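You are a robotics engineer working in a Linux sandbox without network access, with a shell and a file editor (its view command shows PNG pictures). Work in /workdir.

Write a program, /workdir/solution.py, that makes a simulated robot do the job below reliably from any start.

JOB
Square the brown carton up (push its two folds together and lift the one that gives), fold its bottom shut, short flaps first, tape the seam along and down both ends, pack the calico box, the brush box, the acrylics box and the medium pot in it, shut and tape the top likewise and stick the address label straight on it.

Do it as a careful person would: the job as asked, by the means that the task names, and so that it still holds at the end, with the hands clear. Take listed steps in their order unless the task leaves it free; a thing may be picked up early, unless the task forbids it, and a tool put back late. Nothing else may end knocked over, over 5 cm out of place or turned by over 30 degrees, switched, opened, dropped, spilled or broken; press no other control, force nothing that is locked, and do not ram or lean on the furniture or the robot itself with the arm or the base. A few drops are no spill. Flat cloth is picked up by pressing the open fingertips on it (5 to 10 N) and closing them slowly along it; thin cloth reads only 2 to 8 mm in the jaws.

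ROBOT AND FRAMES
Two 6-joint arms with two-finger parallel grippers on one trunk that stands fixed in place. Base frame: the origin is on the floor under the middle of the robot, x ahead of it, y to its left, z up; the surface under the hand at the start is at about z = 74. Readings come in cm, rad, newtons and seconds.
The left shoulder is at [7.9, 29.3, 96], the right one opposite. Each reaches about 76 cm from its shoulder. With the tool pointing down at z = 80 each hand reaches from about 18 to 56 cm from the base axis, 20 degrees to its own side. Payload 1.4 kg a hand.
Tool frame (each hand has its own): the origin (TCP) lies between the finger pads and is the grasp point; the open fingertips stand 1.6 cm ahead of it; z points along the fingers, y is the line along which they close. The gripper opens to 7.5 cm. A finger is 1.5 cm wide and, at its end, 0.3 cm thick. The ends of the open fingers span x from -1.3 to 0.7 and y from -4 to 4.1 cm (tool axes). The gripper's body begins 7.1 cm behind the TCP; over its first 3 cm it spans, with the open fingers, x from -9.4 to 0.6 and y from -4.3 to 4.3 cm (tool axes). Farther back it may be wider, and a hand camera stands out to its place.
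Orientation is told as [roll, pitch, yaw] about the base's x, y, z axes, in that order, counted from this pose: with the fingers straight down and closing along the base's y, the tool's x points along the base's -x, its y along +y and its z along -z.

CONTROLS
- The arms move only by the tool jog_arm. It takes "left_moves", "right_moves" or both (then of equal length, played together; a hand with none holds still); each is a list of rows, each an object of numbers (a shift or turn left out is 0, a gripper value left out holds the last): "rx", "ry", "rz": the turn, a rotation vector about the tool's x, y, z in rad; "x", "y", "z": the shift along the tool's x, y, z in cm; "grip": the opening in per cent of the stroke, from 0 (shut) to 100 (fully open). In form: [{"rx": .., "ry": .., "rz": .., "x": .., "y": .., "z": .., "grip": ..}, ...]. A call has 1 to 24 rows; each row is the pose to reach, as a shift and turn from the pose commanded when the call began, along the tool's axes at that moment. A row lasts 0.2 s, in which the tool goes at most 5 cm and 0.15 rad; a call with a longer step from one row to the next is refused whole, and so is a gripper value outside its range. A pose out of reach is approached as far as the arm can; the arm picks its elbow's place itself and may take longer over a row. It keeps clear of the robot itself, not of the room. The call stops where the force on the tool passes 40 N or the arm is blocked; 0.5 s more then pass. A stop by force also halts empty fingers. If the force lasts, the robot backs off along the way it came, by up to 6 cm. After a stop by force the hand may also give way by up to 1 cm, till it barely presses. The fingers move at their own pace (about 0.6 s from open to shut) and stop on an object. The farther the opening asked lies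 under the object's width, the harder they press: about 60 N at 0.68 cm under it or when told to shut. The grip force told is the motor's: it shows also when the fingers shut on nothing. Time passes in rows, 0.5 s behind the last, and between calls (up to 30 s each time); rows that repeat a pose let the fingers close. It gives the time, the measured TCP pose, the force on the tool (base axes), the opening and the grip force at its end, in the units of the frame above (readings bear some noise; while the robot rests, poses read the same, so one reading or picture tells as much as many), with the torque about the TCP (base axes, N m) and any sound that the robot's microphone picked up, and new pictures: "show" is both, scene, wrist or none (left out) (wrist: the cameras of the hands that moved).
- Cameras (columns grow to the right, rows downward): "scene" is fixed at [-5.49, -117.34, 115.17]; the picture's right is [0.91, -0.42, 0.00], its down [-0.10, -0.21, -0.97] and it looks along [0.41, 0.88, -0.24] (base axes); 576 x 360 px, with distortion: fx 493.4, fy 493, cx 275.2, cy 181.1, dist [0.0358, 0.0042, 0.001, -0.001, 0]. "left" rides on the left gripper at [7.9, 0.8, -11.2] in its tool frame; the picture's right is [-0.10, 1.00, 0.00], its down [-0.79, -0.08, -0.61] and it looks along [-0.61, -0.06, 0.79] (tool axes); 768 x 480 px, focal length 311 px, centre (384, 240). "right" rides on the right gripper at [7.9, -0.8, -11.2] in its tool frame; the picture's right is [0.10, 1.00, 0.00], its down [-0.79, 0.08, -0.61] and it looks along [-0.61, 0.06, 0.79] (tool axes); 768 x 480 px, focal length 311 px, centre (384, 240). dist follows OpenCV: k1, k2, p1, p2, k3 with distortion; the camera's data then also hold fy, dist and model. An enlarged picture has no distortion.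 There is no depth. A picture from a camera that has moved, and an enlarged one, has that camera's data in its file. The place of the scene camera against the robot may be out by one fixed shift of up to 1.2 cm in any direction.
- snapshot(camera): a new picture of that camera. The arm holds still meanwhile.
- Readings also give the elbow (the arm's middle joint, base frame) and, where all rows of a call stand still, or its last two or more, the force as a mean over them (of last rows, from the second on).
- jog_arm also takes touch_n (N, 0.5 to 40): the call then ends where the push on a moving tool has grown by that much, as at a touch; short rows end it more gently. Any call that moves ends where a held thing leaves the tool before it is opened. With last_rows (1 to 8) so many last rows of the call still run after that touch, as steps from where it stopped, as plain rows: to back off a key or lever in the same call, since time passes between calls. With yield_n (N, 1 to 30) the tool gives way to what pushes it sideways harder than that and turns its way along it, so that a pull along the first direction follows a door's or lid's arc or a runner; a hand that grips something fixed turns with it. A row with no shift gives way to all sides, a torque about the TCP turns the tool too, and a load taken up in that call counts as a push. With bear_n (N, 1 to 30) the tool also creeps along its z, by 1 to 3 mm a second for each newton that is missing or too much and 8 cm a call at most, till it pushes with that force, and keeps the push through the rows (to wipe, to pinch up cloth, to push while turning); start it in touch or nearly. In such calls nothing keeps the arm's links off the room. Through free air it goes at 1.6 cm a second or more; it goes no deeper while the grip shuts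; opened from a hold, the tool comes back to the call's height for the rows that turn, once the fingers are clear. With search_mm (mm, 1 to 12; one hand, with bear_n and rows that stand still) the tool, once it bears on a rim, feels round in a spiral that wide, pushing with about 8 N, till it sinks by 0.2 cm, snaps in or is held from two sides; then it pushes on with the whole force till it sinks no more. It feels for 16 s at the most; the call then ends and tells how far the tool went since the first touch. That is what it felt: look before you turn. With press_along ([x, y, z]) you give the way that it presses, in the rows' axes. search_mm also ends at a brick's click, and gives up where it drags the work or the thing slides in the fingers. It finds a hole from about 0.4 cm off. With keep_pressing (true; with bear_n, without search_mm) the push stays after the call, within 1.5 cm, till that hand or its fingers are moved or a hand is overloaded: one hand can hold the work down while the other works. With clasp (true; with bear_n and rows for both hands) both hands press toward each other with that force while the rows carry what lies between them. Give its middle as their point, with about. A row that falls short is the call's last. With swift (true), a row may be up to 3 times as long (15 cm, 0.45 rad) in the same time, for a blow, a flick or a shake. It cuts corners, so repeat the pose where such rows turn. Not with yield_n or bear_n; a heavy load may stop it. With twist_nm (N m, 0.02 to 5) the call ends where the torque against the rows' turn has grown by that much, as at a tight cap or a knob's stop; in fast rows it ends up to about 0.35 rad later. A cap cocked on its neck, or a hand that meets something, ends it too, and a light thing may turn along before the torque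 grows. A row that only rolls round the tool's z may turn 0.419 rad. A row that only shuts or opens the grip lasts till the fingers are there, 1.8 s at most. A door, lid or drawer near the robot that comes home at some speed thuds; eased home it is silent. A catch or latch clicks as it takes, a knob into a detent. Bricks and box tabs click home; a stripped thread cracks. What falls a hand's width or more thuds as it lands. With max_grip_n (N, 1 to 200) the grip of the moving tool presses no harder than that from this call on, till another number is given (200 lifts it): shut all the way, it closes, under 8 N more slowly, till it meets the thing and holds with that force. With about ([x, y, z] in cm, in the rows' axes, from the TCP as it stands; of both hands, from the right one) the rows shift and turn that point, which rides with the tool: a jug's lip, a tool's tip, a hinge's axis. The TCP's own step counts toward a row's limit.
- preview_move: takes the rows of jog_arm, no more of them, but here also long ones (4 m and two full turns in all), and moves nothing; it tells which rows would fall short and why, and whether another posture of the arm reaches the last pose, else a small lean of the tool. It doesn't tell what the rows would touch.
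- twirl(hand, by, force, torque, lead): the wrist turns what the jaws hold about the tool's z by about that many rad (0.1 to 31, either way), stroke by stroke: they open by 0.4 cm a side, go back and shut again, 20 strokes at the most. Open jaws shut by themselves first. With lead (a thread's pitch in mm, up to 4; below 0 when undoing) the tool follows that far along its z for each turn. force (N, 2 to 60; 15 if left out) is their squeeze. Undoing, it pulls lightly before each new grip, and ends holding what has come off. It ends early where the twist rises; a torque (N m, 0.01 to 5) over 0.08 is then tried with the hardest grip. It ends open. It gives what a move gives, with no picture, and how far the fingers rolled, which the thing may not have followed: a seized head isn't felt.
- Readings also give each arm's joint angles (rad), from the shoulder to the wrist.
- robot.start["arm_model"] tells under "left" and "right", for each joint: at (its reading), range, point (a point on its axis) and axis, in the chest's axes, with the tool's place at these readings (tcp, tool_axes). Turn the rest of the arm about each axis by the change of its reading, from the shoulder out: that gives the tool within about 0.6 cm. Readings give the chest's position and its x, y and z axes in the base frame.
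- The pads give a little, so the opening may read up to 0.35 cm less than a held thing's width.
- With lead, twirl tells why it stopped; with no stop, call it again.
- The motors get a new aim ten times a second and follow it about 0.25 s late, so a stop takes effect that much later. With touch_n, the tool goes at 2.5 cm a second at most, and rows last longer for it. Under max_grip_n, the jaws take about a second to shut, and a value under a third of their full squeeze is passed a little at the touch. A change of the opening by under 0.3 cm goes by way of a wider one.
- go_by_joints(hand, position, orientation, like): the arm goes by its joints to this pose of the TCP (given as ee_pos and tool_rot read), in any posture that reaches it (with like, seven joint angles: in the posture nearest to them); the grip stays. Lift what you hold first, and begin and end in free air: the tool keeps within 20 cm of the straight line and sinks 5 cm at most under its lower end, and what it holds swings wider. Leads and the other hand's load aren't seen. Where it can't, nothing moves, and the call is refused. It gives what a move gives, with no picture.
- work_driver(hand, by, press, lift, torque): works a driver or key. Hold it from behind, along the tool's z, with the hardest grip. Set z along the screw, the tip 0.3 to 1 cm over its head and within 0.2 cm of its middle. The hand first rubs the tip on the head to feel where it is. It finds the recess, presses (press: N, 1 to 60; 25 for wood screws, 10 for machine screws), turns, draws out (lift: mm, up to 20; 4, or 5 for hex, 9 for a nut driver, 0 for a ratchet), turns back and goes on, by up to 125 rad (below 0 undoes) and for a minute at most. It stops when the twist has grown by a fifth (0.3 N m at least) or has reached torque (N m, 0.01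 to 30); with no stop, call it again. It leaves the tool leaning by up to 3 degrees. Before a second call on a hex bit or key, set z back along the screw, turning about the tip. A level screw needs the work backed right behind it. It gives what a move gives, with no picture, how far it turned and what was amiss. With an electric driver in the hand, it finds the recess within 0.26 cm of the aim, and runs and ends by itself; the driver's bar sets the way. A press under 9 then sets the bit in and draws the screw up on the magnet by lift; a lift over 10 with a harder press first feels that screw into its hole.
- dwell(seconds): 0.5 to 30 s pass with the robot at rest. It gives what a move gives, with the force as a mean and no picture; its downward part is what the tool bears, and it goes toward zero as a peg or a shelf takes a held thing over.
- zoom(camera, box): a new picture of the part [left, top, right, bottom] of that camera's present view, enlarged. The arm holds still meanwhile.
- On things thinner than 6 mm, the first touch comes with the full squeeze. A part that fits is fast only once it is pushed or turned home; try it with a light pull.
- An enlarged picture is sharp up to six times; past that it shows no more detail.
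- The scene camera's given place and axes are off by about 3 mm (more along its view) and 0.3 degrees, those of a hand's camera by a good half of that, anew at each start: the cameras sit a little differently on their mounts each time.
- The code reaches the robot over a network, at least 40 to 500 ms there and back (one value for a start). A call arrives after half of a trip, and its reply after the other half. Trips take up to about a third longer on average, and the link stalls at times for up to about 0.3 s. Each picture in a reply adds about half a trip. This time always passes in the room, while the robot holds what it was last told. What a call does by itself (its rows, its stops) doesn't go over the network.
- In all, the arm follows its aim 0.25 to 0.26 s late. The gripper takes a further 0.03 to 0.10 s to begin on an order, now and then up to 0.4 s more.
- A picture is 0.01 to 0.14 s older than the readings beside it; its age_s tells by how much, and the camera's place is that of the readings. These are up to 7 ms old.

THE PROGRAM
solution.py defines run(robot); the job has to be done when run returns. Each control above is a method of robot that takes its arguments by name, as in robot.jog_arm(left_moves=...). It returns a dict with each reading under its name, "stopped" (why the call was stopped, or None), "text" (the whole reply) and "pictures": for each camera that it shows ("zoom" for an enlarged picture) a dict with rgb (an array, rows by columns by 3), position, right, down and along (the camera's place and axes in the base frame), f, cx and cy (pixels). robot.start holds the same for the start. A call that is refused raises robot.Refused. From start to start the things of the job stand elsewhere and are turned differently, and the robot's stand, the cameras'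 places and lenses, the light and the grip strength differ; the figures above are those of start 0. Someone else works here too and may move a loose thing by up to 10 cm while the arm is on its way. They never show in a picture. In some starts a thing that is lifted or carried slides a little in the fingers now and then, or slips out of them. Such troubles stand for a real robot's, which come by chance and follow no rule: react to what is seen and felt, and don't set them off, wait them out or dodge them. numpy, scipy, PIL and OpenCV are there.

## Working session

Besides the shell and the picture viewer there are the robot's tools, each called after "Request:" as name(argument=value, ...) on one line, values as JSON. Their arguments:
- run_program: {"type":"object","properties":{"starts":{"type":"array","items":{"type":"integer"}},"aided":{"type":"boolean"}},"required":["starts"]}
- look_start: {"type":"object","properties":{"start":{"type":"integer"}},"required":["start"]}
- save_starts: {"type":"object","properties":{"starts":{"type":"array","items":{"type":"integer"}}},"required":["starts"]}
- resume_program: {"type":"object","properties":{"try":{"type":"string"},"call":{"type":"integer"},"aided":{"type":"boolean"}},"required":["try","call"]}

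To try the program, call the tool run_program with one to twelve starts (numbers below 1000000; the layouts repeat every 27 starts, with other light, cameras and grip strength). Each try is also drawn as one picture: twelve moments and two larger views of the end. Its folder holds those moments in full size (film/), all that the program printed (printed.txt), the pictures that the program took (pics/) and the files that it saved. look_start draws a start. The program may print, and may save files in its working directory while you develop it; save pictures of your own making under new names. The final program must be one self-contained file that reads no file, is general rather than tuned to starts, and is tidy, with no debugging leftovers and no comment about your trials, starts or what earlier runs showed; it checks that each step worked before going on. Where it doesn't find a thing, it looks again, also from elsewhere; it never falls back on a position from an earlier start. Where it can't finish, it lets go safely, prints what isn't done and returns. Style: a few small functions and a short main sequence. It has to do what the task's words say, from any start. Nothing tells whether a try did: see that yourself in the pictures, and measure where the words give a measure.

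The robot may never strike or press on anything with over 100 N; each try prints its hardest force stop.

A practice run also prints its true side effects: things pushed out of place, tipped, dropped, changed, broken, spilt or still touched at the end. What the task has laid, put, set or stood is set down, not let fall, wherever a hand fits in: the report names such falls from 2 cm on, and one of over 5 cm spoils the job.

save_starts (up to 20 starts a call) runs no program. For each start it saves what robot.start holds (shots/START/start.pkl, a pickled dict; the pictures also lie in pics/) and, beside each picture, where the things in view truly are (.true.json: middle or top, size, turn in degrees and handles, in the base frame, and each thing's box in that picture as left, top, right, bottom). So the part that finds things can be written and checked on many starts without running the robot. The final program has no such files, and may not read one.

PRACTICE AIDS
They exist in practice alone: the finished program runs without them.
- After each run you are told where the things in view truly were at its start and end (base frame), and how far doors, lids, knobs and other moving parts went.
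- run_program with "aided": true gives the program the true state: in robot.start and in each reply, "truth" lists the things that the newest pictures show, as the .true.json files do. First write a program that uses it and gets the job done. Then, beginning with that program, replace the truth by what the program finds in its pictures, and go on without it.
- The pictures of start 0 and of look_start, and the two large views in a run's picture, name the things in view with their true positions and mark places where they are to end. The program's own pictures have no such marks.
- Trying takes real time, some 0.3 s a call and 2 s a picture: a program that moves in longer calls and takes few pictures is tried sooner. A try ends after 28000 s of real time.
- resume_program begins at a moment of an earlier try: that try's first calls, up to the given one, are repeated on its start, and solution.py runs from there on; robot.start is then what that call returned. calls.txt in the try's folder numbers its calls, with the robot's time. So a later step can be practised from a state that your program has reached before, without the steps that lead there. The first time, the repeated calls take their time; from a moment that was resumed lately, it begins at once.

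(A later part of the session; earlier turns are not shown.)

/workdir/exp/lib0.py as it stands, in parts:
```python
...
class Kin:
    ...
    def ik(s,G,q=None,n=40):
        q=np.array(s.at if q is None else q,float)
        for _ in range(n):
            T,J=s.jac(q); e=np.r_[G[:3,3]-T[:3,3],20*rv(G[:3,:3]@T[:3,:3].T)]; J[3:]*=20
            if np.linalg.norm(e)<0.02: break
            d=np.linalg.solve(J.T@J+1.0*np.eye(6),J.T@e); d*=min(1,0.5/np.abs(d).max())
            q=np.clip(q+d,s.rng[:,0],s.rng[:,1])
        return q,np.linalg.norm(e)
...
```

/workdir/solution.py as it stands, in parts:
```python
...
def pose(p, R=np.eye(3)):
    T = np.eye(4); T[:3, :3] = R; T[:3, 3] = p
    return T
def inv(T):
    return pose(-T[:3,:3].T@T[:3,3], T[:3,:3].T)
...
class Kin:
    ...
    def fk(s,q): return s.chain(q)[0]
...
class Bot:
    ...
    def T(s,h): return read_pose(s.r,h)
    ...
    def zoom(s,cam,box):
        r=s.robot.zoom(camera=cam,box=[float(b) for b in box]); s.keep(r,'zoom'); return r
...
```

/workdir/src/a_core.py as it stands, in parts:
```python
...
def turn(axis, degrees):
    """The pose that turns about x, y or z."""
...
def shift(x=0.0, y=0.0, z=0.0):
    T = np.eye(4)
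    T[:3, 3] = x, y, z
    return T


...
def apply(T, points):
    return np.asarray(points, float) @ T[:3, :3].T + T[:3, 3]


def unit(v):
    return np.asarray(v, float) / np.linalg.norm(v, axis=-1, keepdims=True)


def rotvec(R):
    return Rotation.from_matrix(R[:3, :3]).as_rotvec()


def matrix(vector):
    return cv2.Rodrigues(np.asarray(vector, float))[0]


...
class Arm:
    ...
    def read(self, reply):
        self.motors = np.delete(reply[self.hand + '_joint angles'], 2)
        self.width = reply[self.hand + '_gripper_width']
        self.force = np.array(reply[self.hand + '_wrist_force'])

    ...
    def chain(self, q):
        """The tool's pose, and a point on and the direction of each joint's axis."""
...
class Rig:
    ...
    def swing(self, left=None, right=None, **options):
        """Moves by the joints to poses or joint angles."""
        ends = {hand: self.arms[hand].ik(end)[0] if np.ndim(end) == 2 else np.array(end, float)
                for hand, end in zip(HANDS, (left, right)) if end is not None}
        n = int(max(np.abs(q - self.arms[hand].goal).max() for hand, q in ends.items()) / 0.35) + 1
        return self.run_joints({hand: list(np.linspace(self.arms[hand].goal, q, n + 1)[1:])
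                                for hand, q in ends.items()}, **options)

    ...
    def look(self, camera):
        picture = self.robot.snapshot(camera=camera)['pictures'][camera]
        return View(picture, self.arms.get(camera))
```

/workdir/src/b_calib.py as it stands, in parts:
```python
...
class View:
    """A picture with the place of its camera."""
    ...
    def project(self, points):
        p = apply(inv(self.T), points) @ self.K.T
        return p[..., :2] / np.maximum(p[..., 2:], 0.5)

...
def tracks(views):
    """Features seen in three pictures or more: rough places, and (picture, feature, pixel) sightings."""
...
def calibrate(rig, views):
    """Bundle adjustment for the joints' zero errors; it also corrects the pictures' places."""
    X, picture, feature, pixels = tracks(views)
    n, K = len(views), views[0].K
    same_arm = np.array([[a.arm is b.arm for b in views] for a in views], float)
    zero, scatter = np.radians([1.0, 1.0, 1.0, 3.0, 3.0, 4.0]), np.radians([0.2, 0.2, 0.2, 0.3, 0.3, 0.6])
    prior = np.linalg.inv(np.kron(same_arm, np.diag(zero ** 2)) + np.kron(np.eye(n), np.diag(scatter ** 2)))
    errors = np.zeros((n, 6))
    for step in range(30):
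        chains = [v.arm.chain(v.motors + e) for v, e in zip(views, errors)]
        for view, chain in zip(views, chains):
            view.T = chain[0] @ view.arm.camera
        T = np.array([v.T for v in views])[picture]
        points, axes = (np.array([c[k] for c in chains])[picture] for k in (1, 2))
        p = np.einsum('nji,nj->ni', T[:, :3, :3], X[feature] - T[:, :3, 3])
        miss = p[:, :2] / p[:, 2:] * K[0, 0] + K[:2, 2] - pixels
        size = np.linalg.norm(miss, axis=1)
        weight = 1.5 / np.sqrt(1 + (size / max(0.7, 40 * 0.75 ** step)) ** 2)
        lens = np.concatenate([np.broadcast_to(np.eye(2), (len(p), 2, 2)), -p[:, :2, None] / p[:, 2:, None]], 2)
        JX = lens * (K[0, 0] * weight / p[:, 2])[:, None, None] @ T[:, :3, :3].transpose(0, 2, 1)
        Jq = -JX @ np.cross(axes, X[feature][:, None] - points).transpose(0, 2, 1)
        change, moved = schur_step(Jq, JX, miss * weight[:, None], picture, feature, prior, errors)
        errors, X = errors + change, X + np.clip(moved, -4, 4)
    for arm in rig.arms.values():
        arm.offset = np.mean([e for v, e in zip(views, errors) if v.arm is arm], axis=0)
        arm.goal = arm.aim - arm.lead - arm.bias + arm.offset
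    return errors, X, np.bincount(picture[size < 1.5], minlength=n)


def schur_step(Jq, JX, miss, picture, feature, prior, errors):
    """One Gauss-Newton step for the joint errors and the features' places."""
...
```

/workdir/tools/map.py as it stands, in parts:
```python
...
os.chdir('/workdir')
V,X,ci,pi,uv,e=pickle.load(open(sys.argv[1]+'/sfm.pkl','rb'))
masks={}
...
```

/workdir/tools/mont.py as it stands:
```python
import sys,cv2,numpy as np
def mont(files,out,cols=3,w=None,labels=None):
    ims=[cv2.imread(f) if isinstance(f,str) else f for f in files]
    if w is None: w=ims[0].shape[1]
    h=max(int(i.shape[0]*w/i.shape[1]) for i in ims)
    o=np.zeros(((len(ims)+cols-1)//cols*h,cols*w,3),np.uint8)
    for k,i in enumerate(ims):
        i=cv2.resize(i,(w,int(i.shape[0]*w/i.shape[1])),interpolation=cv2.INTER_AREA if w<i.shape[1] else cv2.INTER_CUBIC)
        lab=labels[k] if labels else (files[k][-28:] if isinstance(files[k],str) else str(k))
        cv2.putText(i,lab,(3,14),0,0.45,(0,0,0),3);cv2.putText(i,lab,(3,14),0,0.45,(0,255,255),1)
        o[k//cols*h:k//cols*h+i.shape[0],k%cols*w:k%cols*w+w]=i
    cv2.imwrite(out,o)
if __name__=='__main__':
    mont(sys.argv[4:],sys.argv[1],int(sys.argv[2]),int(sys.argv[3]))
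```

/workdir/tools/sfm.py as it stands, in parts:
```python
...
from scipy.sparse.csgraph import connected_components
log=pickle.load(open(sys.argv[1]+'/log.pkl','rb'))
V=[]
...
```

View /workdir/tmp/a.png

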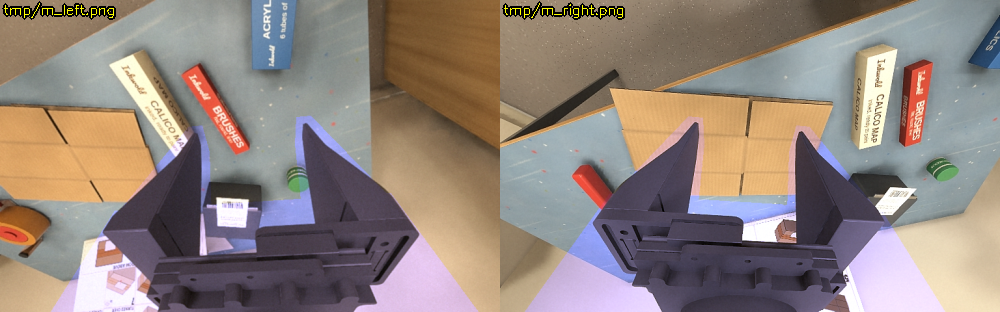

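```bash
cd /workdir; cat > src/z_dev.py <<'E'


# ================================================================ DEV HARNESS
import pickle, os, traceback, time
np.set_printoptions(precision=1, suppress=True, linewidth=220)
_out = None
def print(*a):
    global _out
    if _out is None: _out = open('out.txt', 'a')
    _out.write(' '.join(str(x) for x in a) + '\n'); _out.flush()
class Rec:
    def __init__(s, robot, n=0):
        s.__dict__.update(r=robot, n=n, start=robot.start, Refused=robot.Refused, truth={}, t=robot.start.get('time', 0), log=[], fresh=set())
        s.note(robot.start)
    def note(s, r):
        s.fresh = set()
        for t in r.get('truth', []):
            k = t['name'].replace('brown carton ', ''); s.truth[k] = t; s.fresh.add(k)
        s.t = r.get('time', s.t)
    def __getattr__(s, k):
        if k.startswith('__'): raise AttributeError(k)
        def call(**kw):
            s.n += 1
            r = getattr(s.r, k)(**kw); s.note(r)
            s.log.append((s.n, k, {a: b for a, b in r.items() if a not in ('pictures', 'text')}))
            extra = [l for l in r.get('text', '').split('\n') if not l.startswith(('time', 'left_', 'right_', 'chest', 'left joints', 'right joints', 'stops so')) and 'it has an f' not in l and l]
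            if extra and k != 'snapshot': print(f'   [{s.n}] !!', ' / '.join(extra)[:300])
            return r
        return call
G = {}
def state():
    R = G['rec']; T = R.truth; o = ''
    f = lambda k: (f"{T[k]['now']:.0f}" + ('' if k in R.fresh else '?')) if k in T else '-'
    if 'brown carton' in T:
        c = T['brown carton']; o += f"C{c['centre']} y{c['yaw']:.0f} t{c['tilt']}{'' if 'brown carton' in R.fresh else '?'} "
    if T:
        o += 'W ' + ' '.join(f(k + ' wall') for k in ('left', 'back', 'right'))
        for e in ('bottom', 'top'): o += f' {e[0].upper()} ' + ' '.join(k[0] + f(f'{k} {e} flap') for k in ('left', 'right', 'front', 'back'))
    return o
def say(tag, *hands):
    R = G['rec']; rig = G['rig']; o = f'[{R.n} {R.t:.0f}s] {tag}'
    for h in hands:
        a = rig.arms[{'l': 'left', 'r': 'right'}.get(h, h)]; g = a.fk(a.goal)
        o += f" | {h[0]} {a.pose[:3,3]} d{a.pose[:3,3]-g[:3,3]} a{np.degrees(rotvec(a.pose@inv(g)))} F{a.force.round(0)} w{a.width}"
    print(o, '|', state())
def shot(tag, at=None, r=22, cams=()):
    R = G['rec']
    if at is not None:
        v = G['scene']; u = v.project(at); s = r * v.K[0, 0] / np.linalg.norm(np.array(at) - v.T[:3, 3]); s = min(s, 287)
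        x, y = np.clip(u[0], s, 576 - s), np.clip(u[1], s / 1.6, 360 - s / 1.6)
        p = R.zoom(camera='scene', box=[float(b) for b in (x - s, y - s / 1.6, x + s, y + s / 1.6)])['pictures']['zoom']
        keep(tag + '_s', View(p))
    for c in cams: keep(tag + '_' + c[0], G['rig'].look({'l': 'left', 'r': 'right', 's': 'scene'}.get(c, c)))
def keep(tag, view):
    R = G['rec']; os.makedirs('v', exist_ok=True)
    cv2.imwrite(f'v/{R.n:03d}_{tag}.jpg', view.rgb[:, :, ::-1], [1, 95])
    d = dict(view.__dict__); d['arm'] = None; d['hand'] = view.arm.hand if view.arm else None; d['truth'] = {k: R.truth[k] for k in R.fresh}
    d['poses'] = {h: a.pose for h, a in G['rig'].arms.items()}; d['joints'] = {h: a.joints for h, a in G['rig'].arms.items()}; d['widths'] = {h: a.width for h, a in G['rig'].arms.items()}
    d['rgb'] = cv2.imencode('.png', view.rgb)[1]; d['free'] = cv2.imencode('.png', view.free)[1]
    d = {k: v for k, v in d.items() if not k.startswith('_')}
    pickle.dump(d, open(f'v/{R.n:03d}_{tag}.pkl', 'wb'))
def checkpoint(name, S):
    R = G['rec']; rig = G['rig']
    pickle.dump(dict(n=R.n, arms={h: a.__dict__ for h, a in rig.arms.items()}, S=S, truth=R.truth, start=G['start']), open(f'ck_{name}.pkl', 'wb'))
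    print(f'== checkpoint {name} at call {R.n}, {R.t:.0f} s, real {time.time()-G["t0"]:.0f}')
def run(robot):
    G['t0'] = time.time(); cv2.setNumThreads(1)
    ck = pickle.load(open(RESUME, 'rb')) if RESUME else None
    G['rec'] = R = Rec(robot, ck['n'] if ck else 0)
    G['start'] = R.start = ck['start'] if ck else robot.start
    G['rig'] = rig = Rig(R); G['scene'] = View(R.start['pictures']['scene']); S = {}
    if ck:
        for h, d in ck['arms'].items(): rig.arms[h].__dict__.update(d)
        R.truth = {**ck['truth'], **R.truth}; S = ck['S']
    try:
        experiment(rig, S)
    except Exception:
        print(traceback.format_exc())
    print(f'end {R.n} calls {R.t:.0f} s real {time.time()-G["t0"]:.0f} cpu {time.process_time():.0f}')
    pickle.dump(R.log, open('log.pkl', 'wb'))
E
cat > mk <<'E'
#!/bin/bash
# usage: ./mk exp/file.py [checkpoint.pkl]
cd /workdir
{ echo "import os; os.environ['OPENBLAS_NUM_THREADS']='1'"; cat $(ls src/[a-y]_*.py) src/z_dev.py $1; if [ -n "$2" ]; then echo "RESUME='/workdir/$2'"; else echo "RESUME=None"; fi; } > solution.py
python3 -m py_compile solution.py; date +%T
E
chmod +x mk
cat > show <<'E'
#!/bin/bash
# usage: ./show [cols] [width] [glob]  : montage of the last run's views + its log
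cd /workdir; n=$(ls -d runs/* | tail -1 | cut -d_ -f1); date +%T
for d in ${n}_*; do echo "## $d"; cat $d/out.txt; done
f=$(ls ${n}_*/v/${3:-*}.jpg 2>/dev/null); [ -n "$f" ] && python3 tools/mont.py tmp/a.png ${1:-3} ${2:-512} $f
E
chmod +x show
cat > src/c_survey.py <<'E'


SURVEY = {'left': [[-0.29, 0.03, 2.27, 0.92, 0.78, 0.45], [-0.25, -0.14, 2.22, 1.11, 0.69, -0.81],
                   [0.73, -0.83, 2.23, 1.19, 1.88, -1.39], [1.14, -0.61, 2.65, 0.7, 2.29, -0.9],
                   [0.45, 0.3, 1.18, 1.44, 1.7, -0.3]],
          'right': [[0.4, 0.45, 1.16, 1.39, 1.44, 0.19], [0.94, -0.56, 2.48, 0.68, 2.34, 0.11],
                    [-0.09, -1.0, 2.5, 1.01, 1.18, -1.67], [-0.35, -0.1, 2.27, 1.23, 0.59, -1.22],
                    [-0.27, 0.26, 1.86, 1.34, 1.0, -0.25]]}


def survey(rig):
    """Look at the table from several postures and calibrate the arms on these pictures."""
    views = [View(rig.robot.start['pictures'][hand], rig.arms[hand]) for hand in HANDS]
    for left, right in zip(*SURVEY.values()):
        rig.swing(left, right, hold=4)
        views += [rig.look(hand) for hand in HANDS]
    return views, calibrate(rig, views)
E
cat > exp/e4.py <<'E'
def experiment(rig,S):
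    t=time.process_time()
    views,(err,X,cnt)=survey(rig)
    print(cnt,len(X),time.process_time()-t)
    for a in rig.arms.values(): print(np.degrees(a.offset))
    for i,v in enumerate(views): keep(f'sv{i:02d}',v)
    S['err']=err;S['X']=X
    checkpoint('cal',S)
E
./mk exp/e4.py
```

```text
03:34:20
```

Request:
run_program(starts=[2,12,22], aided=true)

```text
start 2: the program ran to its end; ended at 21 s after 15 calls; force stops 0; side effects: none; picture: runs/007_start2/film.png
truly, at the start (base frame, cm): brown carton middle [46.9, -5.2, 74.2], turned -77.0 degrees; calico box middle [37.0, 10.6, 75.8], turned 12.0 degrees; brown carton inside top [42.8, -6.1, 81.8], turned -77.0 degrees; brush box middle [33.8, 16.9, 75.0], turned 14.0 degrees; acrylics box middle [24.0, 24.3, 75.7], turned -137.0 degrees; medium pot middle [39.2, 31.8, 75.9], turned 147.0 degrees; address label middle [48.4, 24.1, 81.5], turned -55.0 degrees; label feeder middle [51.5, 26.2, 77.7], turned -55.0 degrees; brown carton left bottom flap middle [38.0, -3.6, 74.8], turned to 0.0 degrees (shut 90.0, open 0.0); brown carton front bottom flap middle [38.4, -7.1, 74.2], turned to 0.0 degrees (shut 90.0, open 0.0); brown carton back bottom flap middle [41.8, -21.7, 75.1], turned to 0.0 degrees (shut 90.0, open 0.0); brown carton left wall middle [46.1, -1.8, 74.8], turned to 2.0 degrees (shut 90.0, open 0.0); brown carton right bottom flap middle [42.9, -25.1, 74.4], turned to -0.0 degrees (shut 90.0, open 0.0); brown carton left top flap middle [54.1, 0.1, 74.8], turned to 0.0 degrees (shut 90.0, open 0.0); brown carton back wall middle [50.2, -19.8, 75.1], turned to 178.0 degrees (shut 90.0, open 0.0); brown carton right wall middle [51.0, -23.2, 74.4], turned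 to 2.0 degrees (shut 90.0, open 0.0)
truly, at the end (base frame, cm): brown carton middle [46.9, -5.2, 74.2], turned -77.0 degrees; calico box middle [37.0, 10.6, 75.8], turned 12.0 degrees; brown carton inside top [42.8, -6.1, 81.8], turned -77.0 degrees; brush box middle [33.8, 16.9, 75.0], turned 14.0 degrees; acrylics box middle [24.0, 24.3, 75.7], turned -137.0 degrees; medium pot middle [39.2, 31.8, 75.9], turned 147.0 degrees; address label middle [48.4, 24.1, 81.5], turned -55.0 degrees; brown carton back bottom flap middle [41.8, -21.7, 75.1], turned to 0.0 degrees (shut 90.0, open 0.0); brown carton right bottom flap middle [42.9, -25.1, 74.4], turned to -0.0 degrees (shut 90.0, open 0.0); brown carton back wall middle [50.2, -19.8, 75.1], turned to 178.0 degrees (shut 90.0, open 0.0); brown carton right wall middle [51.0, -23.2, 74.4], turned to 2.0 degrees (shut 90.0, open 0.0); brown carton front bottom flap middle [38.4, -7.1, 74.2], turned to 0.0 degrees (shut 90.0, open 0.0); label feeder middle [51.5, 26.2, 77.7], turned -55.0 degrees; brown carton left bottom flap middle [38.0, -3.6, 74.8], turned to 0.0 degrees (shut 90.0, open 0.0); brown carton right top flap middle [59.0, -21.4, 74.4], turned to -0.0 degrees (shut 90.0, open 0.0); brown carton back top flap middle [58.6, -17.9, 75.1], turned to 0.0 degrees (shut 90.0, open 0.0)
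truly, parts that move: brown carton left bottom flap turns from 90 (shut) to 0 (open) degrees: 0 at the start, 0 to 0 on the way, 0 at the end; brown carton front bottom flap turns from 90 (shut) to 0 (open) degrees: 0 at the start, 0 to 0 on the way, 0 at the end; brown carton back bottom flap turns from 90 (shut) to 0 (open) degrees: 0 at the start, 0 to 0 on the way, 0 at the end; brown carton left wall turns from 90 (shut) to 0 (open) degrees: 2 at the start, 2 to 2 on the way, 2 at the end; brown carton right bottom flap turns from 90 (shut) to 0 (open) degrees: -0 at the start, -0 to -0 on the way, -0 at the end; brown carton left top flap turns from 90 (shut) to 0 (open) degrees: 0 at the start, 0 to 0 on the way, 0 at the end; brown carton back wall turns from 90 (shut) to 0 (open) degrees: 178 at the start, 178 to 178 on the way, 178 at the end; brown carton right wall turns from 90 (shut) to 0 (open) degrees: 2 at the start, 2 to 2 on the way, 2 at the end

start 12: the program ran to its end; ended at 23 s after 15 calls; force stops 0; side effects: none; picture: runs/007_start12/film.png
truly, at the start (base frame, cm): brown carton middle [47.9, -5.0, 74.2], turned -74.0 degrees; calico box middle [40.2, 11.0, 75.8], turned 16.0 degrees; brown carton inside top [43.8, -6.1, 81.8], turned -74.0 degrees; brush box middle [38.2, 17.8, 75.0], turned 16.0 degrees; acrylics box middle [28.8, 26.2, 75.7], turned -21.0 degrees; medium pot middle [38.5, 32.8, 75.9], turned 59.0 degrees; address label middle [56.1, 21.8, 81.5], turned -74.0 degrees; brown carton left bottom flap middle [39.0, -3.9, 74.8], turned to 0.0 degrees (shut 90.0, open 0.0); brown carton front bottom flap middle [39.6, -7.4, 74.2], turned to 0.0 degrees (shut 90.0, open 0.0); label feeder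 middle [59.7, 22.9, 77.7], turned -74.0 degrees; brown carton back bottom flap middle [43.7, -21.8, 75.1], turned to 0.0 degrees (shut 90.0, open 0.0); brown carton left wall middle [46.9, -1.6, 74.8], turned to 2.0 degrees (shut 90.0, open 0.0); brown carton right bottom flap middle [45.1, -25.0, 74.4], turned to -0.0 degrees (shut 90.0, open 0.0); brown carton left top flap middle [54.8, 0.7, 74.8], turned to 0.0 degrees (shut 90.0, open 0.0); brown carton back wall middle [52.0, -19.4, 75.1], turned to 178.0 degrees (shut 90.0, open 0.0); brown carton front top flap middle [56.2, -2.6, 74.2], turned to 0.0 degrees (shut 90.0, open 0.0)
truly, at the end (base frame, cm): brown carton middle [47.9, -5.0, 74.2], turned -74.0 degrees; calico box middle [40.2, 11.0, 75.8], turned 16.0 degrees; brown carton inside top [43.8, -6.1, 81.8], turned -74.0 degrees; brush box middle [38.2, 17.8, 75.0], turned 16.0 degrees; acrylics box middle [28.8, 26.2, 75.7], turned -21.0 degrees; medium pot middle [38.5, 32.8, 75.9], turned 59.0 degrees; address label middle [56.1, 21.8, 81.5], turned -74.0 degrees; brown carton back bottom flap middle [43.7, -21.8, 75.1], turned to 0.0 degrees (shut 90.0, open 0.0); brown carton right bottom flap middle [45.1, -25.0, 74.4], turned to -0.0 degrees (shut 90.0, open 0.0); brown carton front bottom flap middle [39.6, -7.4, 74.2], turned to 0.0 degrees (shut 90.0, open 0.0); brown carton back wall middle [52.0, -19.4, 75.1], turned to 178.0 degrees (shut 90.0, open 0.0); brown carton right wall middle [53.0, -22.8, 74.4], turned to 2.0 degrees (shut 90.0, open 0.0); brown carton left bottom flap middle [39.0, -3.9, 74.8], turned to 0.0 degrees (shut 90.0, open 0.0); label feeder middle [59.7, 22.9, 77.7], turned -74.0 degrees; brown carton left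 wall middle [46.9, -1.6, 74.8], turned to 2.0 degrees (shut 90.0, open 0.0); brown carton right top flap middle [60.9, -20.5, 74.4], turned to -0.0 degrees (shut 90.0, open 0.0)
truly, parts that move: brown carton left bottom flap turns from 90 (shut) to 0 (open) degrees: 0 at the start, 0 to 0 on the way, 0 at the end; brown carton front bottom flap turns from 90 (shut) to 0 (open) degrees: 0 at the start, 0 to 0 on the way, 0 at the end; brown carton back bottom flap turns from 90 (shut) to 0 (open) degrees: 0 at the start, 0 to 0 on the way, 0 at the end; brown carton left wall turns from 90 (shut) to 0 (open) degrees: 2 at the start, 2 to 2 on the way, 2 at the end; brown carton right bottom flap turns from 90 (shut) to 0 (open) degrees: -0 at the start, -0 to -0 on the way, -0 at the end; brown carton left top flap turns from 90 (shut) to 0 (open) degrees: 0 at the start, 0 to 0 on the way, 0 at the end; brown carton back wall turns from 90 (shut) to 0 (open) degrees: 178 at the start, 178 to 178 on the way, 178 at the end; brown carton front top flap turns from 90 (shut) to 0 (open) degrees: 0 at the start, 0 to 0 on the way, 0 at the end

start 22: the program ran to its end; ended at 21 s after 15 calls; force stops 0; side effects: none; picture: runs/007_start22/film.png
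truly, at the start (base frame, cm): brown carton middle [47.9, -12.0, 74.2], turned -74.0 degrees; calico box middle [40.2, 4.0, 75.8], turned 16.0 degrees; brown carton inside top [43.8, -13.2, 81.8], turned -74.0 degrees; brush box middle [38.2, 10.7, 75.0], turned 16.0 degrees; acrylics box middle [27.9, 18.3, 75.7], turned -150.0 degrees; medium pot middle [46.8, 27.6, 75.9], turned 43.0 degrees; address label middle [56.1, 14.8, 81.5], turned -74.0 degrees; brown carton left bottom flap middle [39.0, -10.9, 74.8], turned to 0.0 degrees (shut 90.0, open 0.0); brown carton front bottom flap middle [39.6, -14.4, 74.2], turned to 0.0 degrees (shut 90.0, open 0.0); brown carton left wall middle [46.9, -8.7, 74.8], turned to 2.0 degrees (shut 90.0, open 0.0); brown carton back bottom flap middle [43.7, -28.8, 75.1], turned to 0.0 degrees (shut 90.0, open 0.0); label feeder middle [59.8, 15.8, 77.7], turned -74.0 degrees; brown carton left top flap middle [54.8, -6.4, 74.8], turned to 0.0 degrees (shut 90.0, open 0.0); brown carton right bottom flap middle [45.1, -32.1, 74.4], turned to -0.0 degrees (shut 90.0, open 0.0); brown carton back wall middle [52.0, -26.4, 75.1], turned to 178.0 degrees (shut 90.0, open 0.0); brown carton front top flap middle [56.2, -9.7, 74.2], turned to 0.0 degrees (shut 90.0, open 0.0)
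truly, at the end (base frame, cm): brown carton middle [47.9, -12.0, 74.2], turned -74.0 degrees; calico box middle [40.2, 4.0, 75.8], turned 16.0 degrees; brown carton inside top [43.8, -13.2, 81.8], turned -74.0 degrees; brush box middle [38.2, 10.7, 75.0], turned 16.0 degrees; acrylics box middle [27.9, 18.3, 75.7], turned -150.0 degrees; medium pot middle [46.8, 27.6, 75.9], turned 43.0 degrees; address label middle [56.1, 14.8, 81.5], turned -74.0 degrees; brown carton back bottom flap middle [43.7, -28.8, 75.1], turned to 0.0 degrees (shut 90.0, open 0.0); brown carton right bottom flap middle [45.1, -32.1, 74.4], turned to -0.0 degrees (shut 90.0, open 0.0); brown carton front bottom flap middle [39.6, -14.4, 74.2], turned to 0.0 degrees (shut 90.0, open 0.0); brown carton left bottom flap middle [39.0, -10.9, 74.8], turned to 0.0 degrees (shut 90.0, open 0.0); brown carton back wall middle [52.0, -26.4, 75.1], turned to 178.0 degrees (shut 90.0, open 0.0); brown carton right wall middle [53.0, -29.8, 74.4], turned to 2.0 degrees (shut 90.0, open 0.0); brown carton left wall middle [46.9, -8.7, 74.8], turned to 2.0 degrees (shut 90.0, open 0.0); label feeder middle [59.8, 15.8, 77.7], turned -74.0 degrees; brown carton back top flap middle [60.3, -24.1, 75.1], turned to 0.0 degrees (shut 90.0, open 0.0)
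truly, parts that move: brown carton left bottom flap turns from 90 (shut) to 0 (open) degrees: 0 at the start, 0 to 0 on the way, 0 at the end; brown carton front bottom flap turns from 90 (shut) to 0 (open) degrees: 0 at the start, 0 to 0 on the way, 0 at the end; brown carton left wall turns from 90 (shut) to 0 (open) degrees: 2 at the start, 2 to 2 on the way, 2 at the end; brown carton back bottom flap turns from 90 (shut) to 0 (open) degrees: 0 at the start, 0 to 0 on the way, 0 at the end; brown carton left top flap turns from 90 (shut) to 0 (open) degrees: 0 at the start, 0 to 0 on the way, 0 at the end; brown carton right bottom flap turns from 90 (shut) to 0 (open) degrees: -0 at the start, -0 to -0 on the way, -0 at the end; brown carton back wall turns from 90 (shut) to 0 (open) degrees: 178 at the start, 178 to 178 on the way, 178 at the end; brown carton front top flap turns from 90 (shut) to 0 (open) degrees: 0 at the start, 0 to 0 on the way, 0 at the end
```

```bash
cd /workdir; ./show 4 400 none; cat runs/007_start2/calls.txt | tail -3; cat > tools/env.py <<'E'
import glob,os,pickle,sys,json
os.environ['OPENBLAS_NUM_THREADS']='1'
for f in sorted(glob.glob('/workdir/src/[a-y]_*.py')): exec(compile(open(f).read(),f,'exec'))
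np.set_printoptions(precision=2,suppress=True,linewidth=220)
sys.path.insert(0,'/workdir/tools')
from mont import mont
def load(f):
    d=pickle.load(open(f,'rb')); v=View.__new__(View); v.__dict__.update(d)
    v.rgb=cv2.imdecode(d['rgb'],1); v.free=cv2.imdecode(d['free'],0); v.name=f; return v
def start(s): return pickle.load(open(f'/workdir/shots/{s}/start.pkl','rb'))
def truth0(s):
    T={}
    for c in ['scene','left','right']:
        for t in json.load(open(f'/workdir/shots/{s}/pics/000_{c}.true.json'))['things']: T[t['name'].replace('brown carton ','')]=t
    return T
def draw_box(im,v,T,size,col=(0,255,0),k=1):
    P=np.array([[a,b,c] for a in(-1,1) for b in(-1,1) for c in(-1,1)])*np.array(size)/2; uv=((v.project(apply(T,P))+.5)*k-.5)
    for i in range(8):
        for b in(1,2,4):
            if not i&b: cv2.line(im,tuple((uv[i]*16).astype(int).tolist()),tuple((uv[i|b]*16).astype(int).tolist()),col,1,cv2.LINE_AA,4)
def draw_line(im,v,P,col=(0,255,0),closed=False,k=1):
    cv2.polylines(im,[(((v.project(P)+.5)*k-.5)*16).astype(np.int32)],closed,col,1,cv2.LINE_AA,4)
E
cat > tmp/t.py <<'E'
exec(open('/workdir/tools/env.py').read())
ims=[]
for s in (2,12,22):
    T=truth0(s)
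    for f in [sorted(glob.glob(f'runs/007_start{s}/v/*.pkl'))[i] for i in (3,10,4)]:
        v=load(f);im=v.rgb[:,:,::-1].copy()
        for n in('calico box','brush box','acrylics box','address label','brown carton'):
            if n in T: t=T[n];draw_box(im,v,shift(*t['centre'])@turn('z',t['yaw']),t['size'])
        ims.append(im[:330])
mont(ims,'tmp/a.png',3,640)
E
python3 tmp/t.py
```

```text
03:35:13
## runs/007_start12
[159  78 222 121 215  69 211  43 249  17 200  62] 398 4.0505125699999995
[-1.4 -0.3  0.1  3.4  0.5 -0.5]
[ 2.2  0.4 -1.7  0.6  0.6 -0.5]
== checkpoint cal at call 15, 22 s, real 25
end 15 calls 22 s real 25 cpu 5
## runs/007_start2
[188 154 234 151 170  78 187  35 231  25 155  75] 373 4.346376199
[ 1.8  0.2 -0.6 -2.5 -0.1 -1.6]
[-0.1  0.9  0.1 -0.3  2.6  0.5]
== checkpoint cal at call 15, 21 s, real 25
end 15 calls 21 s real 25 cpu 5
## runs/007_start22
[116 120 143 159  98 113 144 101 143  76 149 121] 370 5.423071317000001
[ 1.6 -0.5  0.2 -0.3 -0.8 -0.8]
[-0.9  0.3  0.1  3.7  1.5  1.7]
== checkpoint cal at call 15, 21 s, real 27
end 15 calls 21 s real 27 cpu 6
13 20.9 s jog_arm
14 21.1 s snapshot
15 21.2 s snapshot
```

View /workdir/tmp/a.png

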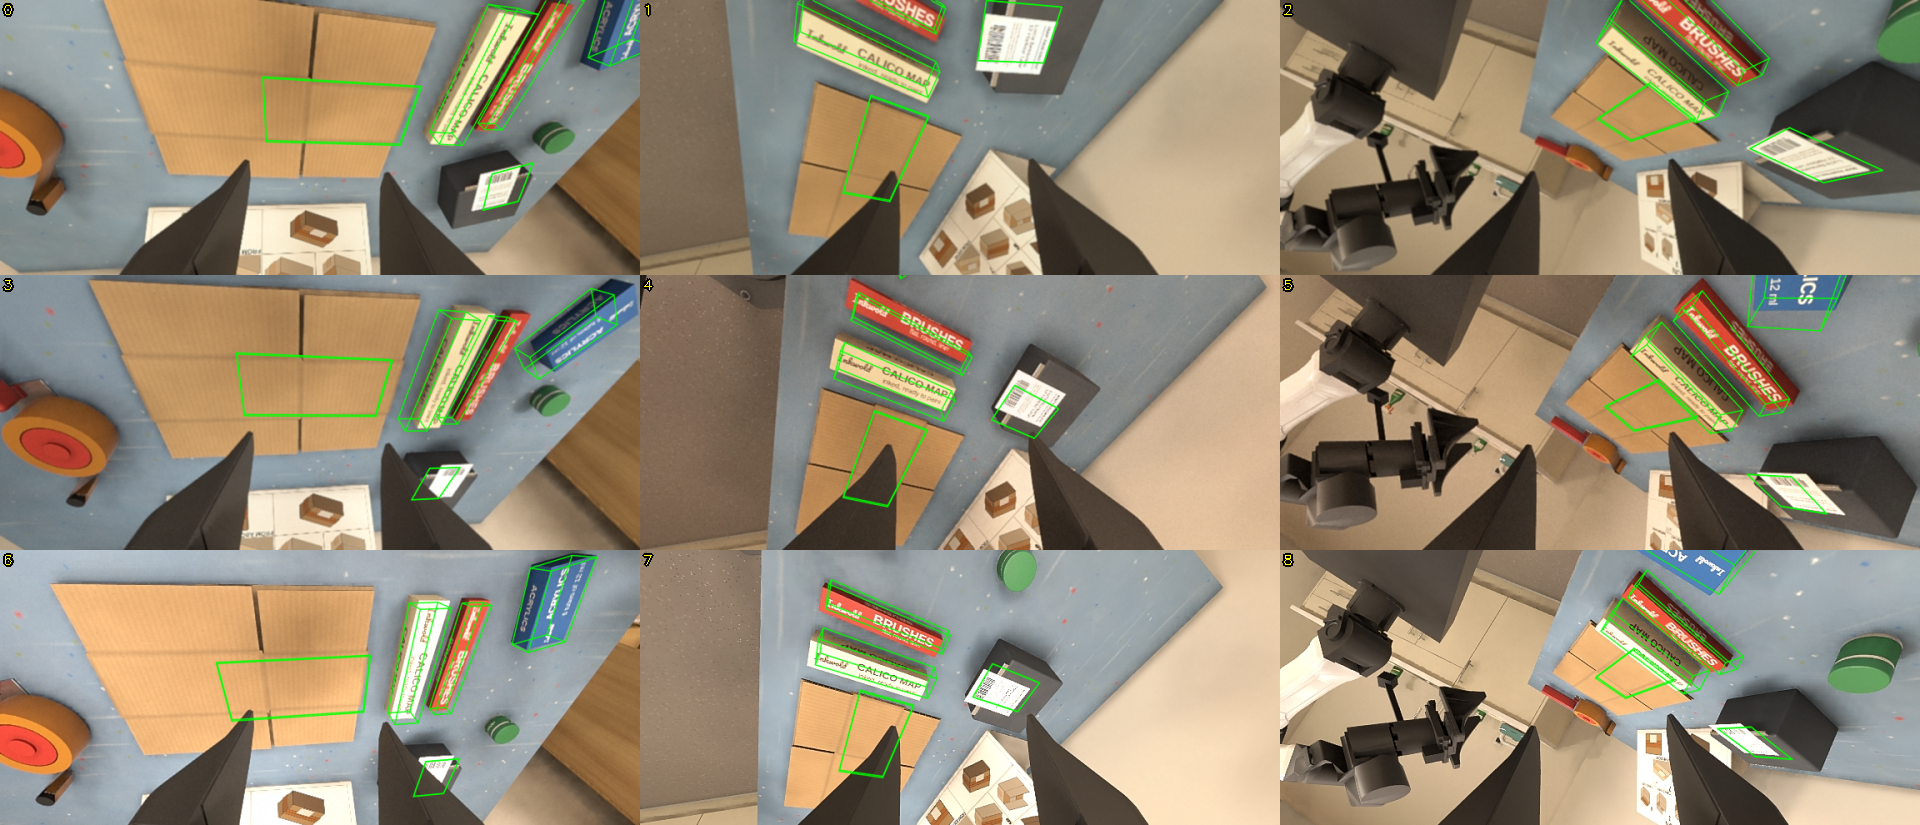

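```bash
cd /workdir; cat > tools/gt.py <<'E'
# true camera poses: free bundle adjustment, then a similarity that lays the true boxes on the pictures' edges
exec(open('/workdir/tools/env.py').read())
def skew(a):
    S=np.zeros(a.shape+(3,));S[...,0,1]=-a[...,2];S[...,0,2]=a[...,1];S[...,1,2]=-a[...,0];return S-np.swapaxes(S,-1,-2)
def free_ba(V):
    X,ci,pi,uv=tracks(V);K=V[0].K;T0=np.array([v.T for v in V]);N=len(V);x=np.zeros((N,6));prior=np.diag(np.tile([1/.03**2]*3+[1/.7**2]*3,N))
    for it in range(30):
        R=np.array([matrix(w) for w in x[:,:3]])@T0[:,:3,:3];p=T0[:,:3,3]+x[:,3:]
        q=np.einsum('nji,nj->ni',R[ci],X[pi]-p[ci]);r=q[:,:2]/q[:,2:]*K[0,0]+K[:2,2]-uv
        e=np.linalg.norm(r,axis=1);W=2/np.sqrt(1+(e/max(0.7,30*0.75**it))**2)
        P=np.zeros((len(q),2,3));P[:,0,0]=P[:,1,1]=1;P[:,:,2]=-q[:,:2]/q[:,2:];P*=(K[0,0]/q[:,2]*W)[:,None,None]
        JX=P@R[ci].transpose(0,2,1);d,m=schur_step(np.concatenate([JX@skew(X[pi]-p[ci]),-JX],2),JX,r*W[:,None],ci,pi,prior,x);x+=d;X+=np.clip(m,-3,3)
    for i,v in enumerate(V): v.T=pose(p[i],R[i]);v.n=((ci==i)&(e<1.5)).sum()
def align(V,T):
    S=[]
    for n in('calico box','brush box','acrylics box','address label'):
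        t=T[n];F=shift(*t['centre'])@turn('z',t['yaw']);a,b,c=np.array(t['size'])/2
        C=apply(F,[[a,b,c],[-a,b,c],[-a,-b,c],[a,-b,c]])
        for i in range(4): S+=[(C[i]*s+C[i-1]*(1-s),unit(C[i]-C[i-1])) for s in np.linspace(.15,.85,6)]
    P,D=map(np.array,zip(*S));c0=np.array([42,10,76.]);x=np.zeros(7)
    f=lambda x,P:(P-c0)@matrix(x[:3]).T*(1+x[6])+c0+x[3:6]
    for v in V:
        g=cv2.GaussianBlur(v.rgb.astype(np.float32),(0,0),1);v.g=g
    def prof(v,x,r):
        u=v.project(f(x,P));n=unit(v.project(f(x,P+D*.1))-u+1e-9)[:,::-1]*[1,-1];s=np.arange(-r,r+.01,.5);m=(u[:,None]+n[:,None]*s[:,None]).astype(np.float32)
        c=cv2.remap(v.g,m[...,0],m[...,1],cv2.INTER_LINEAR);ok=(cv2.remap(v.free,m[...,0],m[...,1],cv2.INTER_NEAREST)>0).all(1)
        return u,n,s,np.linalg.norm(np.gradient(c,axis=1),axis=2),ok
    best=max(((sum((lambda o:np.minimum(o[3].max(1),10)[o[4]].sum())(prof(v,np.r_[0,0,0,a,b,c,0],2)) for v in V[::1+len(V)//13]),a,b,c) for a in np.arange(-1.6,1.7,.4) for b in np.arange(-2.8,2.9,.4) for c in(-.5,0,.5)));x[3:6]=best[1:]
    for r in(6,5,4,3,3,2,2):
        O=[]
        for v in V:
            if v.n<30: continue
            u,n,s,g,ok=prof(v,x,r);ok&=g.max(1)>5;O.append((v,ok,(u+n*s[g.argmax(1)][:,None])[ok],n[ok]))
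        o=least_squares(lambda x:np.concatenate([((v.project(f(x,P[ok]))-t)*n).sum(1) for v,ok,t,n in O]),x,loss='cauchy');x=o.x
    print('align',np.degrees(x[:3]),x[3:6],x[6]*100,np.median(np.abs(o.fun)))
    R=matrix(x[:3])
    for v in V: v.T=pose((v.T[:3,3]-c0-x[3:6])@R/(1+x[6])+c0,R.T@v.T[:3,:3])
def dump(V,s,out):
    st=start(s);A={h:Arm(h,st) for h in HANDS};D=[]
    for v in V:
        a=A[v.hand];D.append(dict(h=v.hand,q=v.q,sg=v.sg,T=v.T@inv(a.camera),n=v.n))
    pickle.dump(D,open(out,'wb'))
    for h in HANDS:
        E=np.array([np.r_[d['T'][:3,3]-A[h].fk(d['q'])[:3,3],np.degrees(rotvec(d['T']@inv(A[h].fk(d['q']))))] for d in D if d['h']==h and d['n']>30]);print(s,h,'first',E[0],'mean',E.mean(0),'sd',E.std(0))
for d in sys.argv[1:]:
    s=int(d.split('start')[1])
    if os.path.exists(d+'/sfm.pkl'):
        V=[];A={h:Arm(h,start(s)) for h in HANDS}
        for o in pickle.load(open(d+'/sfm.pkl','rb'))[0]:
            a=A[o['h']];a.read(o['st']);v=View(o['c'],a);v.T=o['Tt'];v.n=o['n'];v.hand=o['h'];v.q=a.motors;v.sg=np.tanh((a.motors-a.ik(o['cmd'])[0])/.01);V.append(v)
    else:
        V=[load(f) for f in sorted(glob.glob(d+'/v/*sv*.pkl'))];free_ba(V)
        L=[start(s)]+[r for n,k,r in pickle.load(open(d+'/log.pkl','rb')) if k=='jog_arm']
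        for i,v in enumerate(V): v.q=np.delete(L[i//2][v.hand+'_joint angles'],2);v.sg=(v.motors-v.q)/PLAY
    align(V,truth0(s));dump(V,s,f'/workdir/tmp/gt{s}.pkl')
E
python3 tools/gt.py runs/005_start0 runs/007*
```

```text
align [-0.  0.  0.] [-0.  0. -0.] -4.614140854593805e-12 1.5000000000010538
0 left first [-0.32 -0.19 -0.25 -1.6   0.55  2.53] mean [-0.06 -0.09 -0.39 -0.83  1.08  1.45] sd [0.33 0.25 0.34 0.73 1.13 0.95]
0 right first [ 0.61  0.4   0.24  3.49 -1.25 -5.44] mean [ 0.04  0.12  0.4   4.97  0.53 -3.81] sd [0.47 0.34 0.49 1.52 1.29 1.38]
align [0.31 0.43 1.82] [-1.1   1.48  0.16] 0.1457425016647537 0.467474292788951
12 left first [ 0.33  0.33 -0.25  1.41  2.64 -0.94] mean [ 0.55  0.11 -0.44  1.69  1.94 -0.79] sd [0.29 0.5  0.26 1.35 0.7  0.25]
12 right first [ 0.15  0.28  0.28 -0.24 -1.3   0.68] mean [-0.01  0.    0.43 -0.71 -1.24  0.42] sd [0.17 0.29 0.26 0.42 0.23 0.3 ]
align [ 0.29  0.86 -1.43] [ 0.58 -0.83 -0.59] 0.4911494562574113 0.4872218801032544
2 left first [-0.   -0.35 -0.02 -0.87 -3.23 -2.06] mean [-0.36 -0.42  0.24 -0.26 -3.42 -1.65] sd [0.33 0.46 0.36 1.3  1.35 0.44]
2 right first [ 0.44  0.25 -0.32 -3.01 -2.24  0.79] mean [ 0.14  0.19 -0.09 -2.61 -0.93  0.52] sd [0.25 0.14 0.25 0.46 1.05 0.9 ]
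align [ 0.12  0.54 -1.86] [-0.57 -1.08  0.02] -0.562880903805463 0.47280448626398064
22 left first [-0.42 -0.17  0.01 -1.04 -0.74 -0.39] mean [-0.37  0.02  0.09 -0.61 -1.01 -0.44] sd [0.06 0.15 0.17 0.33 0.82 0.18]
22 right first [ 0.21 -0.75  0.1  -3.66  2.06 -0.88] mean [ 0.21 -0.42 -0.13 -1.93  3.1  -0.63] sd [0.24 0.48 0.57 1.37 1.28 0.69]
```

```bash
cd /workdir; sed -i 's/;x\[3:6\]=best\[1:\]/;x[3:6]=np.array(best[1:])+0.05/' tools/gt.py; python3 tools/gt.py runs/005_start0; cat > tools/fitm.py <<'E'
exec(open('/workdir/tools/env.py').read())
A={h:Arm(h,start(0)) for h in HANDS};D=[]
for f in sorted(glob.glob('/workdir/tmp/gt*.pkl')):
    for h in HANDS: D.append((f[13:-4],h,[d for d in pickle.load(open(f,'rb')) if d['h']==h and d['n']>40]))
for _,h,L in D:
    for d in L:
        T,P,Ax=A[h].chain(d['q']);J=np.r_[np.cross(Ax,T[:3,3]-P).T,Ax.T];J[3:]*=57.3;d['J']=J/57.3
        d['e']=np.r_[d['T'][:3,3]-T[:3,3],np.degrees(rotvec(d['T']@inv(T)))];d['R']=T[:3,:3]
        ms=[(1,1.0,(P[1]+P[2])/2),(2,0.9,(P[2]+P[3])/2),(3,0.4,P[4]),(4,0.4,apply(T,[-4.4,0,-15])),(5,0.6,apply(T,[-3.5,0,-8]))]
        d['g']=np.array([sum(Ax[j]@np.cross((c-P[j])/100,[0,0,-9.8*m]) for k,m,c in ms if k>=j) for j in range(6)])
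def fit(per,shared,show=0):
    F=dict(off=lambda d:d['J'],tool=lambda d:np.r_[d['R'],np.zeros((3,3))],base=lambda d:np.eye(6)[:,:3],dir=lambda d:d['J']*d['sg'],grav=lambda d:d['J']*d['g'],sg=lambda d:d['J']*np.tanh(d['g']/.1),gain=lambda d:d['J']*(d['q']-[.3,.3,1.6,1.2,1.57,.3]))
    M=[];y=[]
    for i,(_,h,L) in enumerate(D):
        for d in L:
            p=np.hstack([F[k](d) for k in per]);row=np.zeros((6,len(D),p.shape[1]));row[:,i]=p
            M.append(np.hstack([row.reshape(6,-1)]+[F[k](d) for k in shared]));y.append(d['e'])
    w=np.tile([1,1,1,.5,.5,.5],len(y));M=np.vstack(M);y=np.concatenate(y);Mw=M*w[:,None]
    x=np.linalg.solve(Mw.T@Mw+np.eye(M.shape[1])*.005,Mw.T@(y*w));r=(M@x-y).reshape(-1,6)
    print(per,shared,r.std(0)*np.sqrt(len(y)/(len(y)-len(x))));n=len(D)*p.shape[1]
    if show:
        for (f,h,L),o in zip(D,x[:n].reshape(len(D),-1)): print('  ',f,h,len(L),o)
    if shared: print(x[n:].reshape(-1,6))
fit(['off'],[]);fit(['off'],['dir']);fit(['off'],['dir','grav'],1);fit(['off'],['dir','grav','sg']);fit(['off','tool'],['dir','grav'],1);fit(['off','base'],['dir','grav']);fit(['off','gain'],['dir','grav'])
E
python3 tools/fitm.py
```

```text
align [ 0.19 -0.2   1.65] [-0.24  0.08 -0.05] -0.7401871089237536 0.06662241458120874
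0 left first [ 0.09  0.04  0.02 -1.78  0.78  0.88] mean [ 0.03  0.1  -0.1  -1.    1.29 -0.2 ] sd [0.19 0.23 0.32 0.74 1.13 0.95]
0 right first [-0.06  0.38  0.65  3.27 -1.11 -7.1 ] mean [-0.52  0.05  0.76  4.77  0.65 -5.47] sd [0.48 0.49 0.5  1.52 1.29 1.38]
['off'] [] [0.39 0.34 0.38 0.61 0.69 0.85]
['off'] ['dir'] [0.4  0.33 0.37 0.47 0.49 0.52]
[[ 0.28 -0.1  -0.05  0.37  0.39  0.86]]
['off'] ['dir', 'grav'] [0.4  0.33 0.35 0.47 0.5  0.53]
   gt0 left 23 [-0.88 -0.54 -0.86  0.13 -2.11 -0.28]
   gt0 right 22 [-1.4  -2.96  0.45 -0.74 -2.98  5.7 ]
   gt12 left 6 [-0.11  1.8  -1.7   1.53  0.41 -0.96]
   gt12 right 5 [ 0.63 -0.81 -1.53  0.26  1.06 -0.39]
   gt2 left 6 [ 0.8  -2.97  0.78 -2.39 -0.03 -1.32]
   gt2 right 6 [ 1.5  -0.04 -1.25  0.11  2.84  0.46]
   gt22 left 6 [-0.13 -1.99  0.31 -0.5  -0.71 -0.66]
   gt22 right 6 [ 0.14  1.58 -2.54  3.42  1.62  0.97]
[[ 0.28  0.05 -0.03  0.32  0.35  0.85]
 [ 0.    0.11  0.13  0.47  0.34 -2.09]]
['off'] ['dir', 'grav', 'sg'] [0.4  0.32 0.35 0.45 0.48 0.53]
[[ 0.33  0.04 -0.03  0.31  0.34  0.87]
 [ 0.    0.12  0.16  0.69 -2.03 -0.16]
 [ 0.    0.03 -0.8  -0.14  0.73 -0.37]]
['off', 'tool'] ['dir', 'grav'] [0.27 0.22 0.31 0.45 0.51 0.55]
   gt0 left 23 [-0.93 -0.36 -0.06  0.24 -2.13 -0.33 -0.07 -0.06  0.05]
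   gt0 right 22 [-1.3  -1.69  2.15 -2.73 -2.92  5.78  0.08  0.01 -1.12]
   gt12 left 6 [-0.55  1.05 -2.74  4.1   0.54 -1.43 -0.32 -0.22  1.35]
   gt12 right 5 [ 0.46 -0.27 -0.64 -0.3   1.03 -0.58  0.1   0.14 -0.3 ]
   gt2 left 6 [ 0.64 -2.27  2.27 -3.78 -0.06 -1.52  0.01 -0.2  -0.73]
   gt2 right 6 [ 0.85 -0.09 -1.04  0.86  2.91 -0.17 -0.26  0.45  0.44]
   gt22 left 6 [-0.28 -1.    0.65 -1.05 -0.81 -0.86  0.39 -0.2  -0.24]
   gt22 right 6 [-0.22  1.39 -2.67  4.61  1.66  0.63 -0.18  0.11  0.67]
[[ 0.38  0.12  0.07  0.35  0.34  0.88]
 [ 0.    0.07  0.01  0.2   0.42 -1.78]]
['off', 'base'] ['dir', 'grav'] [0.14 0.16 0.15 0.41 0.47 0.53]
[[ 0.35  0.16  0.07  0.36  0.34  0.87]
 [ 0.    0.08  0.18  0.34  0.28 -2.08]]
['off', 'gain'] ['dir', 'grav'] [0.31 0.24 0.23 0.44 0.5  0.59]
[[ 0.38  0.14  0.04  0.28  0.34  0.8 ]
 [ 0.    0.06  0.28  0.12  1.09 -2.16]]
```

```bash
cd /workdir; sed -i '$d' tools/fitm.py; cat >> tools/fitm.py <<'E'
    return x[:n].reshape(len(D),-1)
x=fit(['off','base'],['dir'],1)
for (f,h,L),o in zip(D,x): print(f,h,L[0]['J'][:3]@o[:6]+o[6:])
from scipy.optimize import minimize
def c(q):
    r=[]
    for (f,h,L),o in zip(D,x): r.append(A[h].fk(q+np.radians(o[:6]))[:3,3]-A[h].fk(q)[:3,3]+o[6:])
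    return np.array(r)
q0=np.array([.3,.3,1.6,1.2,1.57,.3]);o=least_squares(lambda q:np.r_[c(q).ravel(),(q-q0)*.3],q0);print(o.x,A['right'].fk(o.x)[:3,3],c(o.x).std(0),c(o.x).mean(0),c(q0).std(0))
E
python3 tools/fitm.py
```

```text
['off', 'base'] ['dir'] [0.15 0.17 0.16 0.42 0.47 0.53]
   gt0 left 23 [-0.63  0.28 -0.06  0.2  -2.04 -0.07  0.14  0.14  0.05]
   gt0 right 22 [-1.14  0.48 -0.73 -1.67 -2.93  5.97 -1.22 -0.72  0.51]
   gt12 left 6 [ 0.04 -0.38 -0.49  3.79  0.54 -0.93  1.49 -0.39 -0.73]
   gt12 right 5 [ 0.35  0.42 -1.09 -0.21  1.02 -0.64 -0.42  0.01  0.14]
   gt2 left 6 [-0.22 -0.37 -1.08 -2.08 -0.12 -2.16 -1.4  -0.27 -0.34]
   gt2 right 6 [ 0.7   0.09 -0.2   0.32  2.95 -0.3   0.19  0.65  0.03]
   gt22 left 6 [-0.41 -0.63 -0.11 -0.31 -0.76 -0.93 -0.53  0.   -0.16]
   gt22 right 6 [ 0.81 -0.06 -0.44  4.27  1.77  1.42  1.49 -0.11 -0.24]
[[0.36 0.07 0.02 0.39 0.36 0.87]]
gt0 left [ 0.01 -0.07 -0.01]
gt0 right [-0.28  0.3   0.51]
gt12 left [ 0.2   0.15 -0.11]
gt12 right [0.04 0.2  0.29]
gt2 left [-0.04 -0.37  0.08]
gt2 right [ 0.46  0.19 -0.07]
gt22 left [-0.34  0.01  0.2 ]
gt22 right [ 0.15 -0.92  0.16]
[0.04 0.56 1.58 1.06 1.67 0.45] [ 40.4  -28.21  86.48] [0.14 0.11 0.14] [ 0.06 -0.04  0.17] [0.2  0.28 0.2 ]
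```

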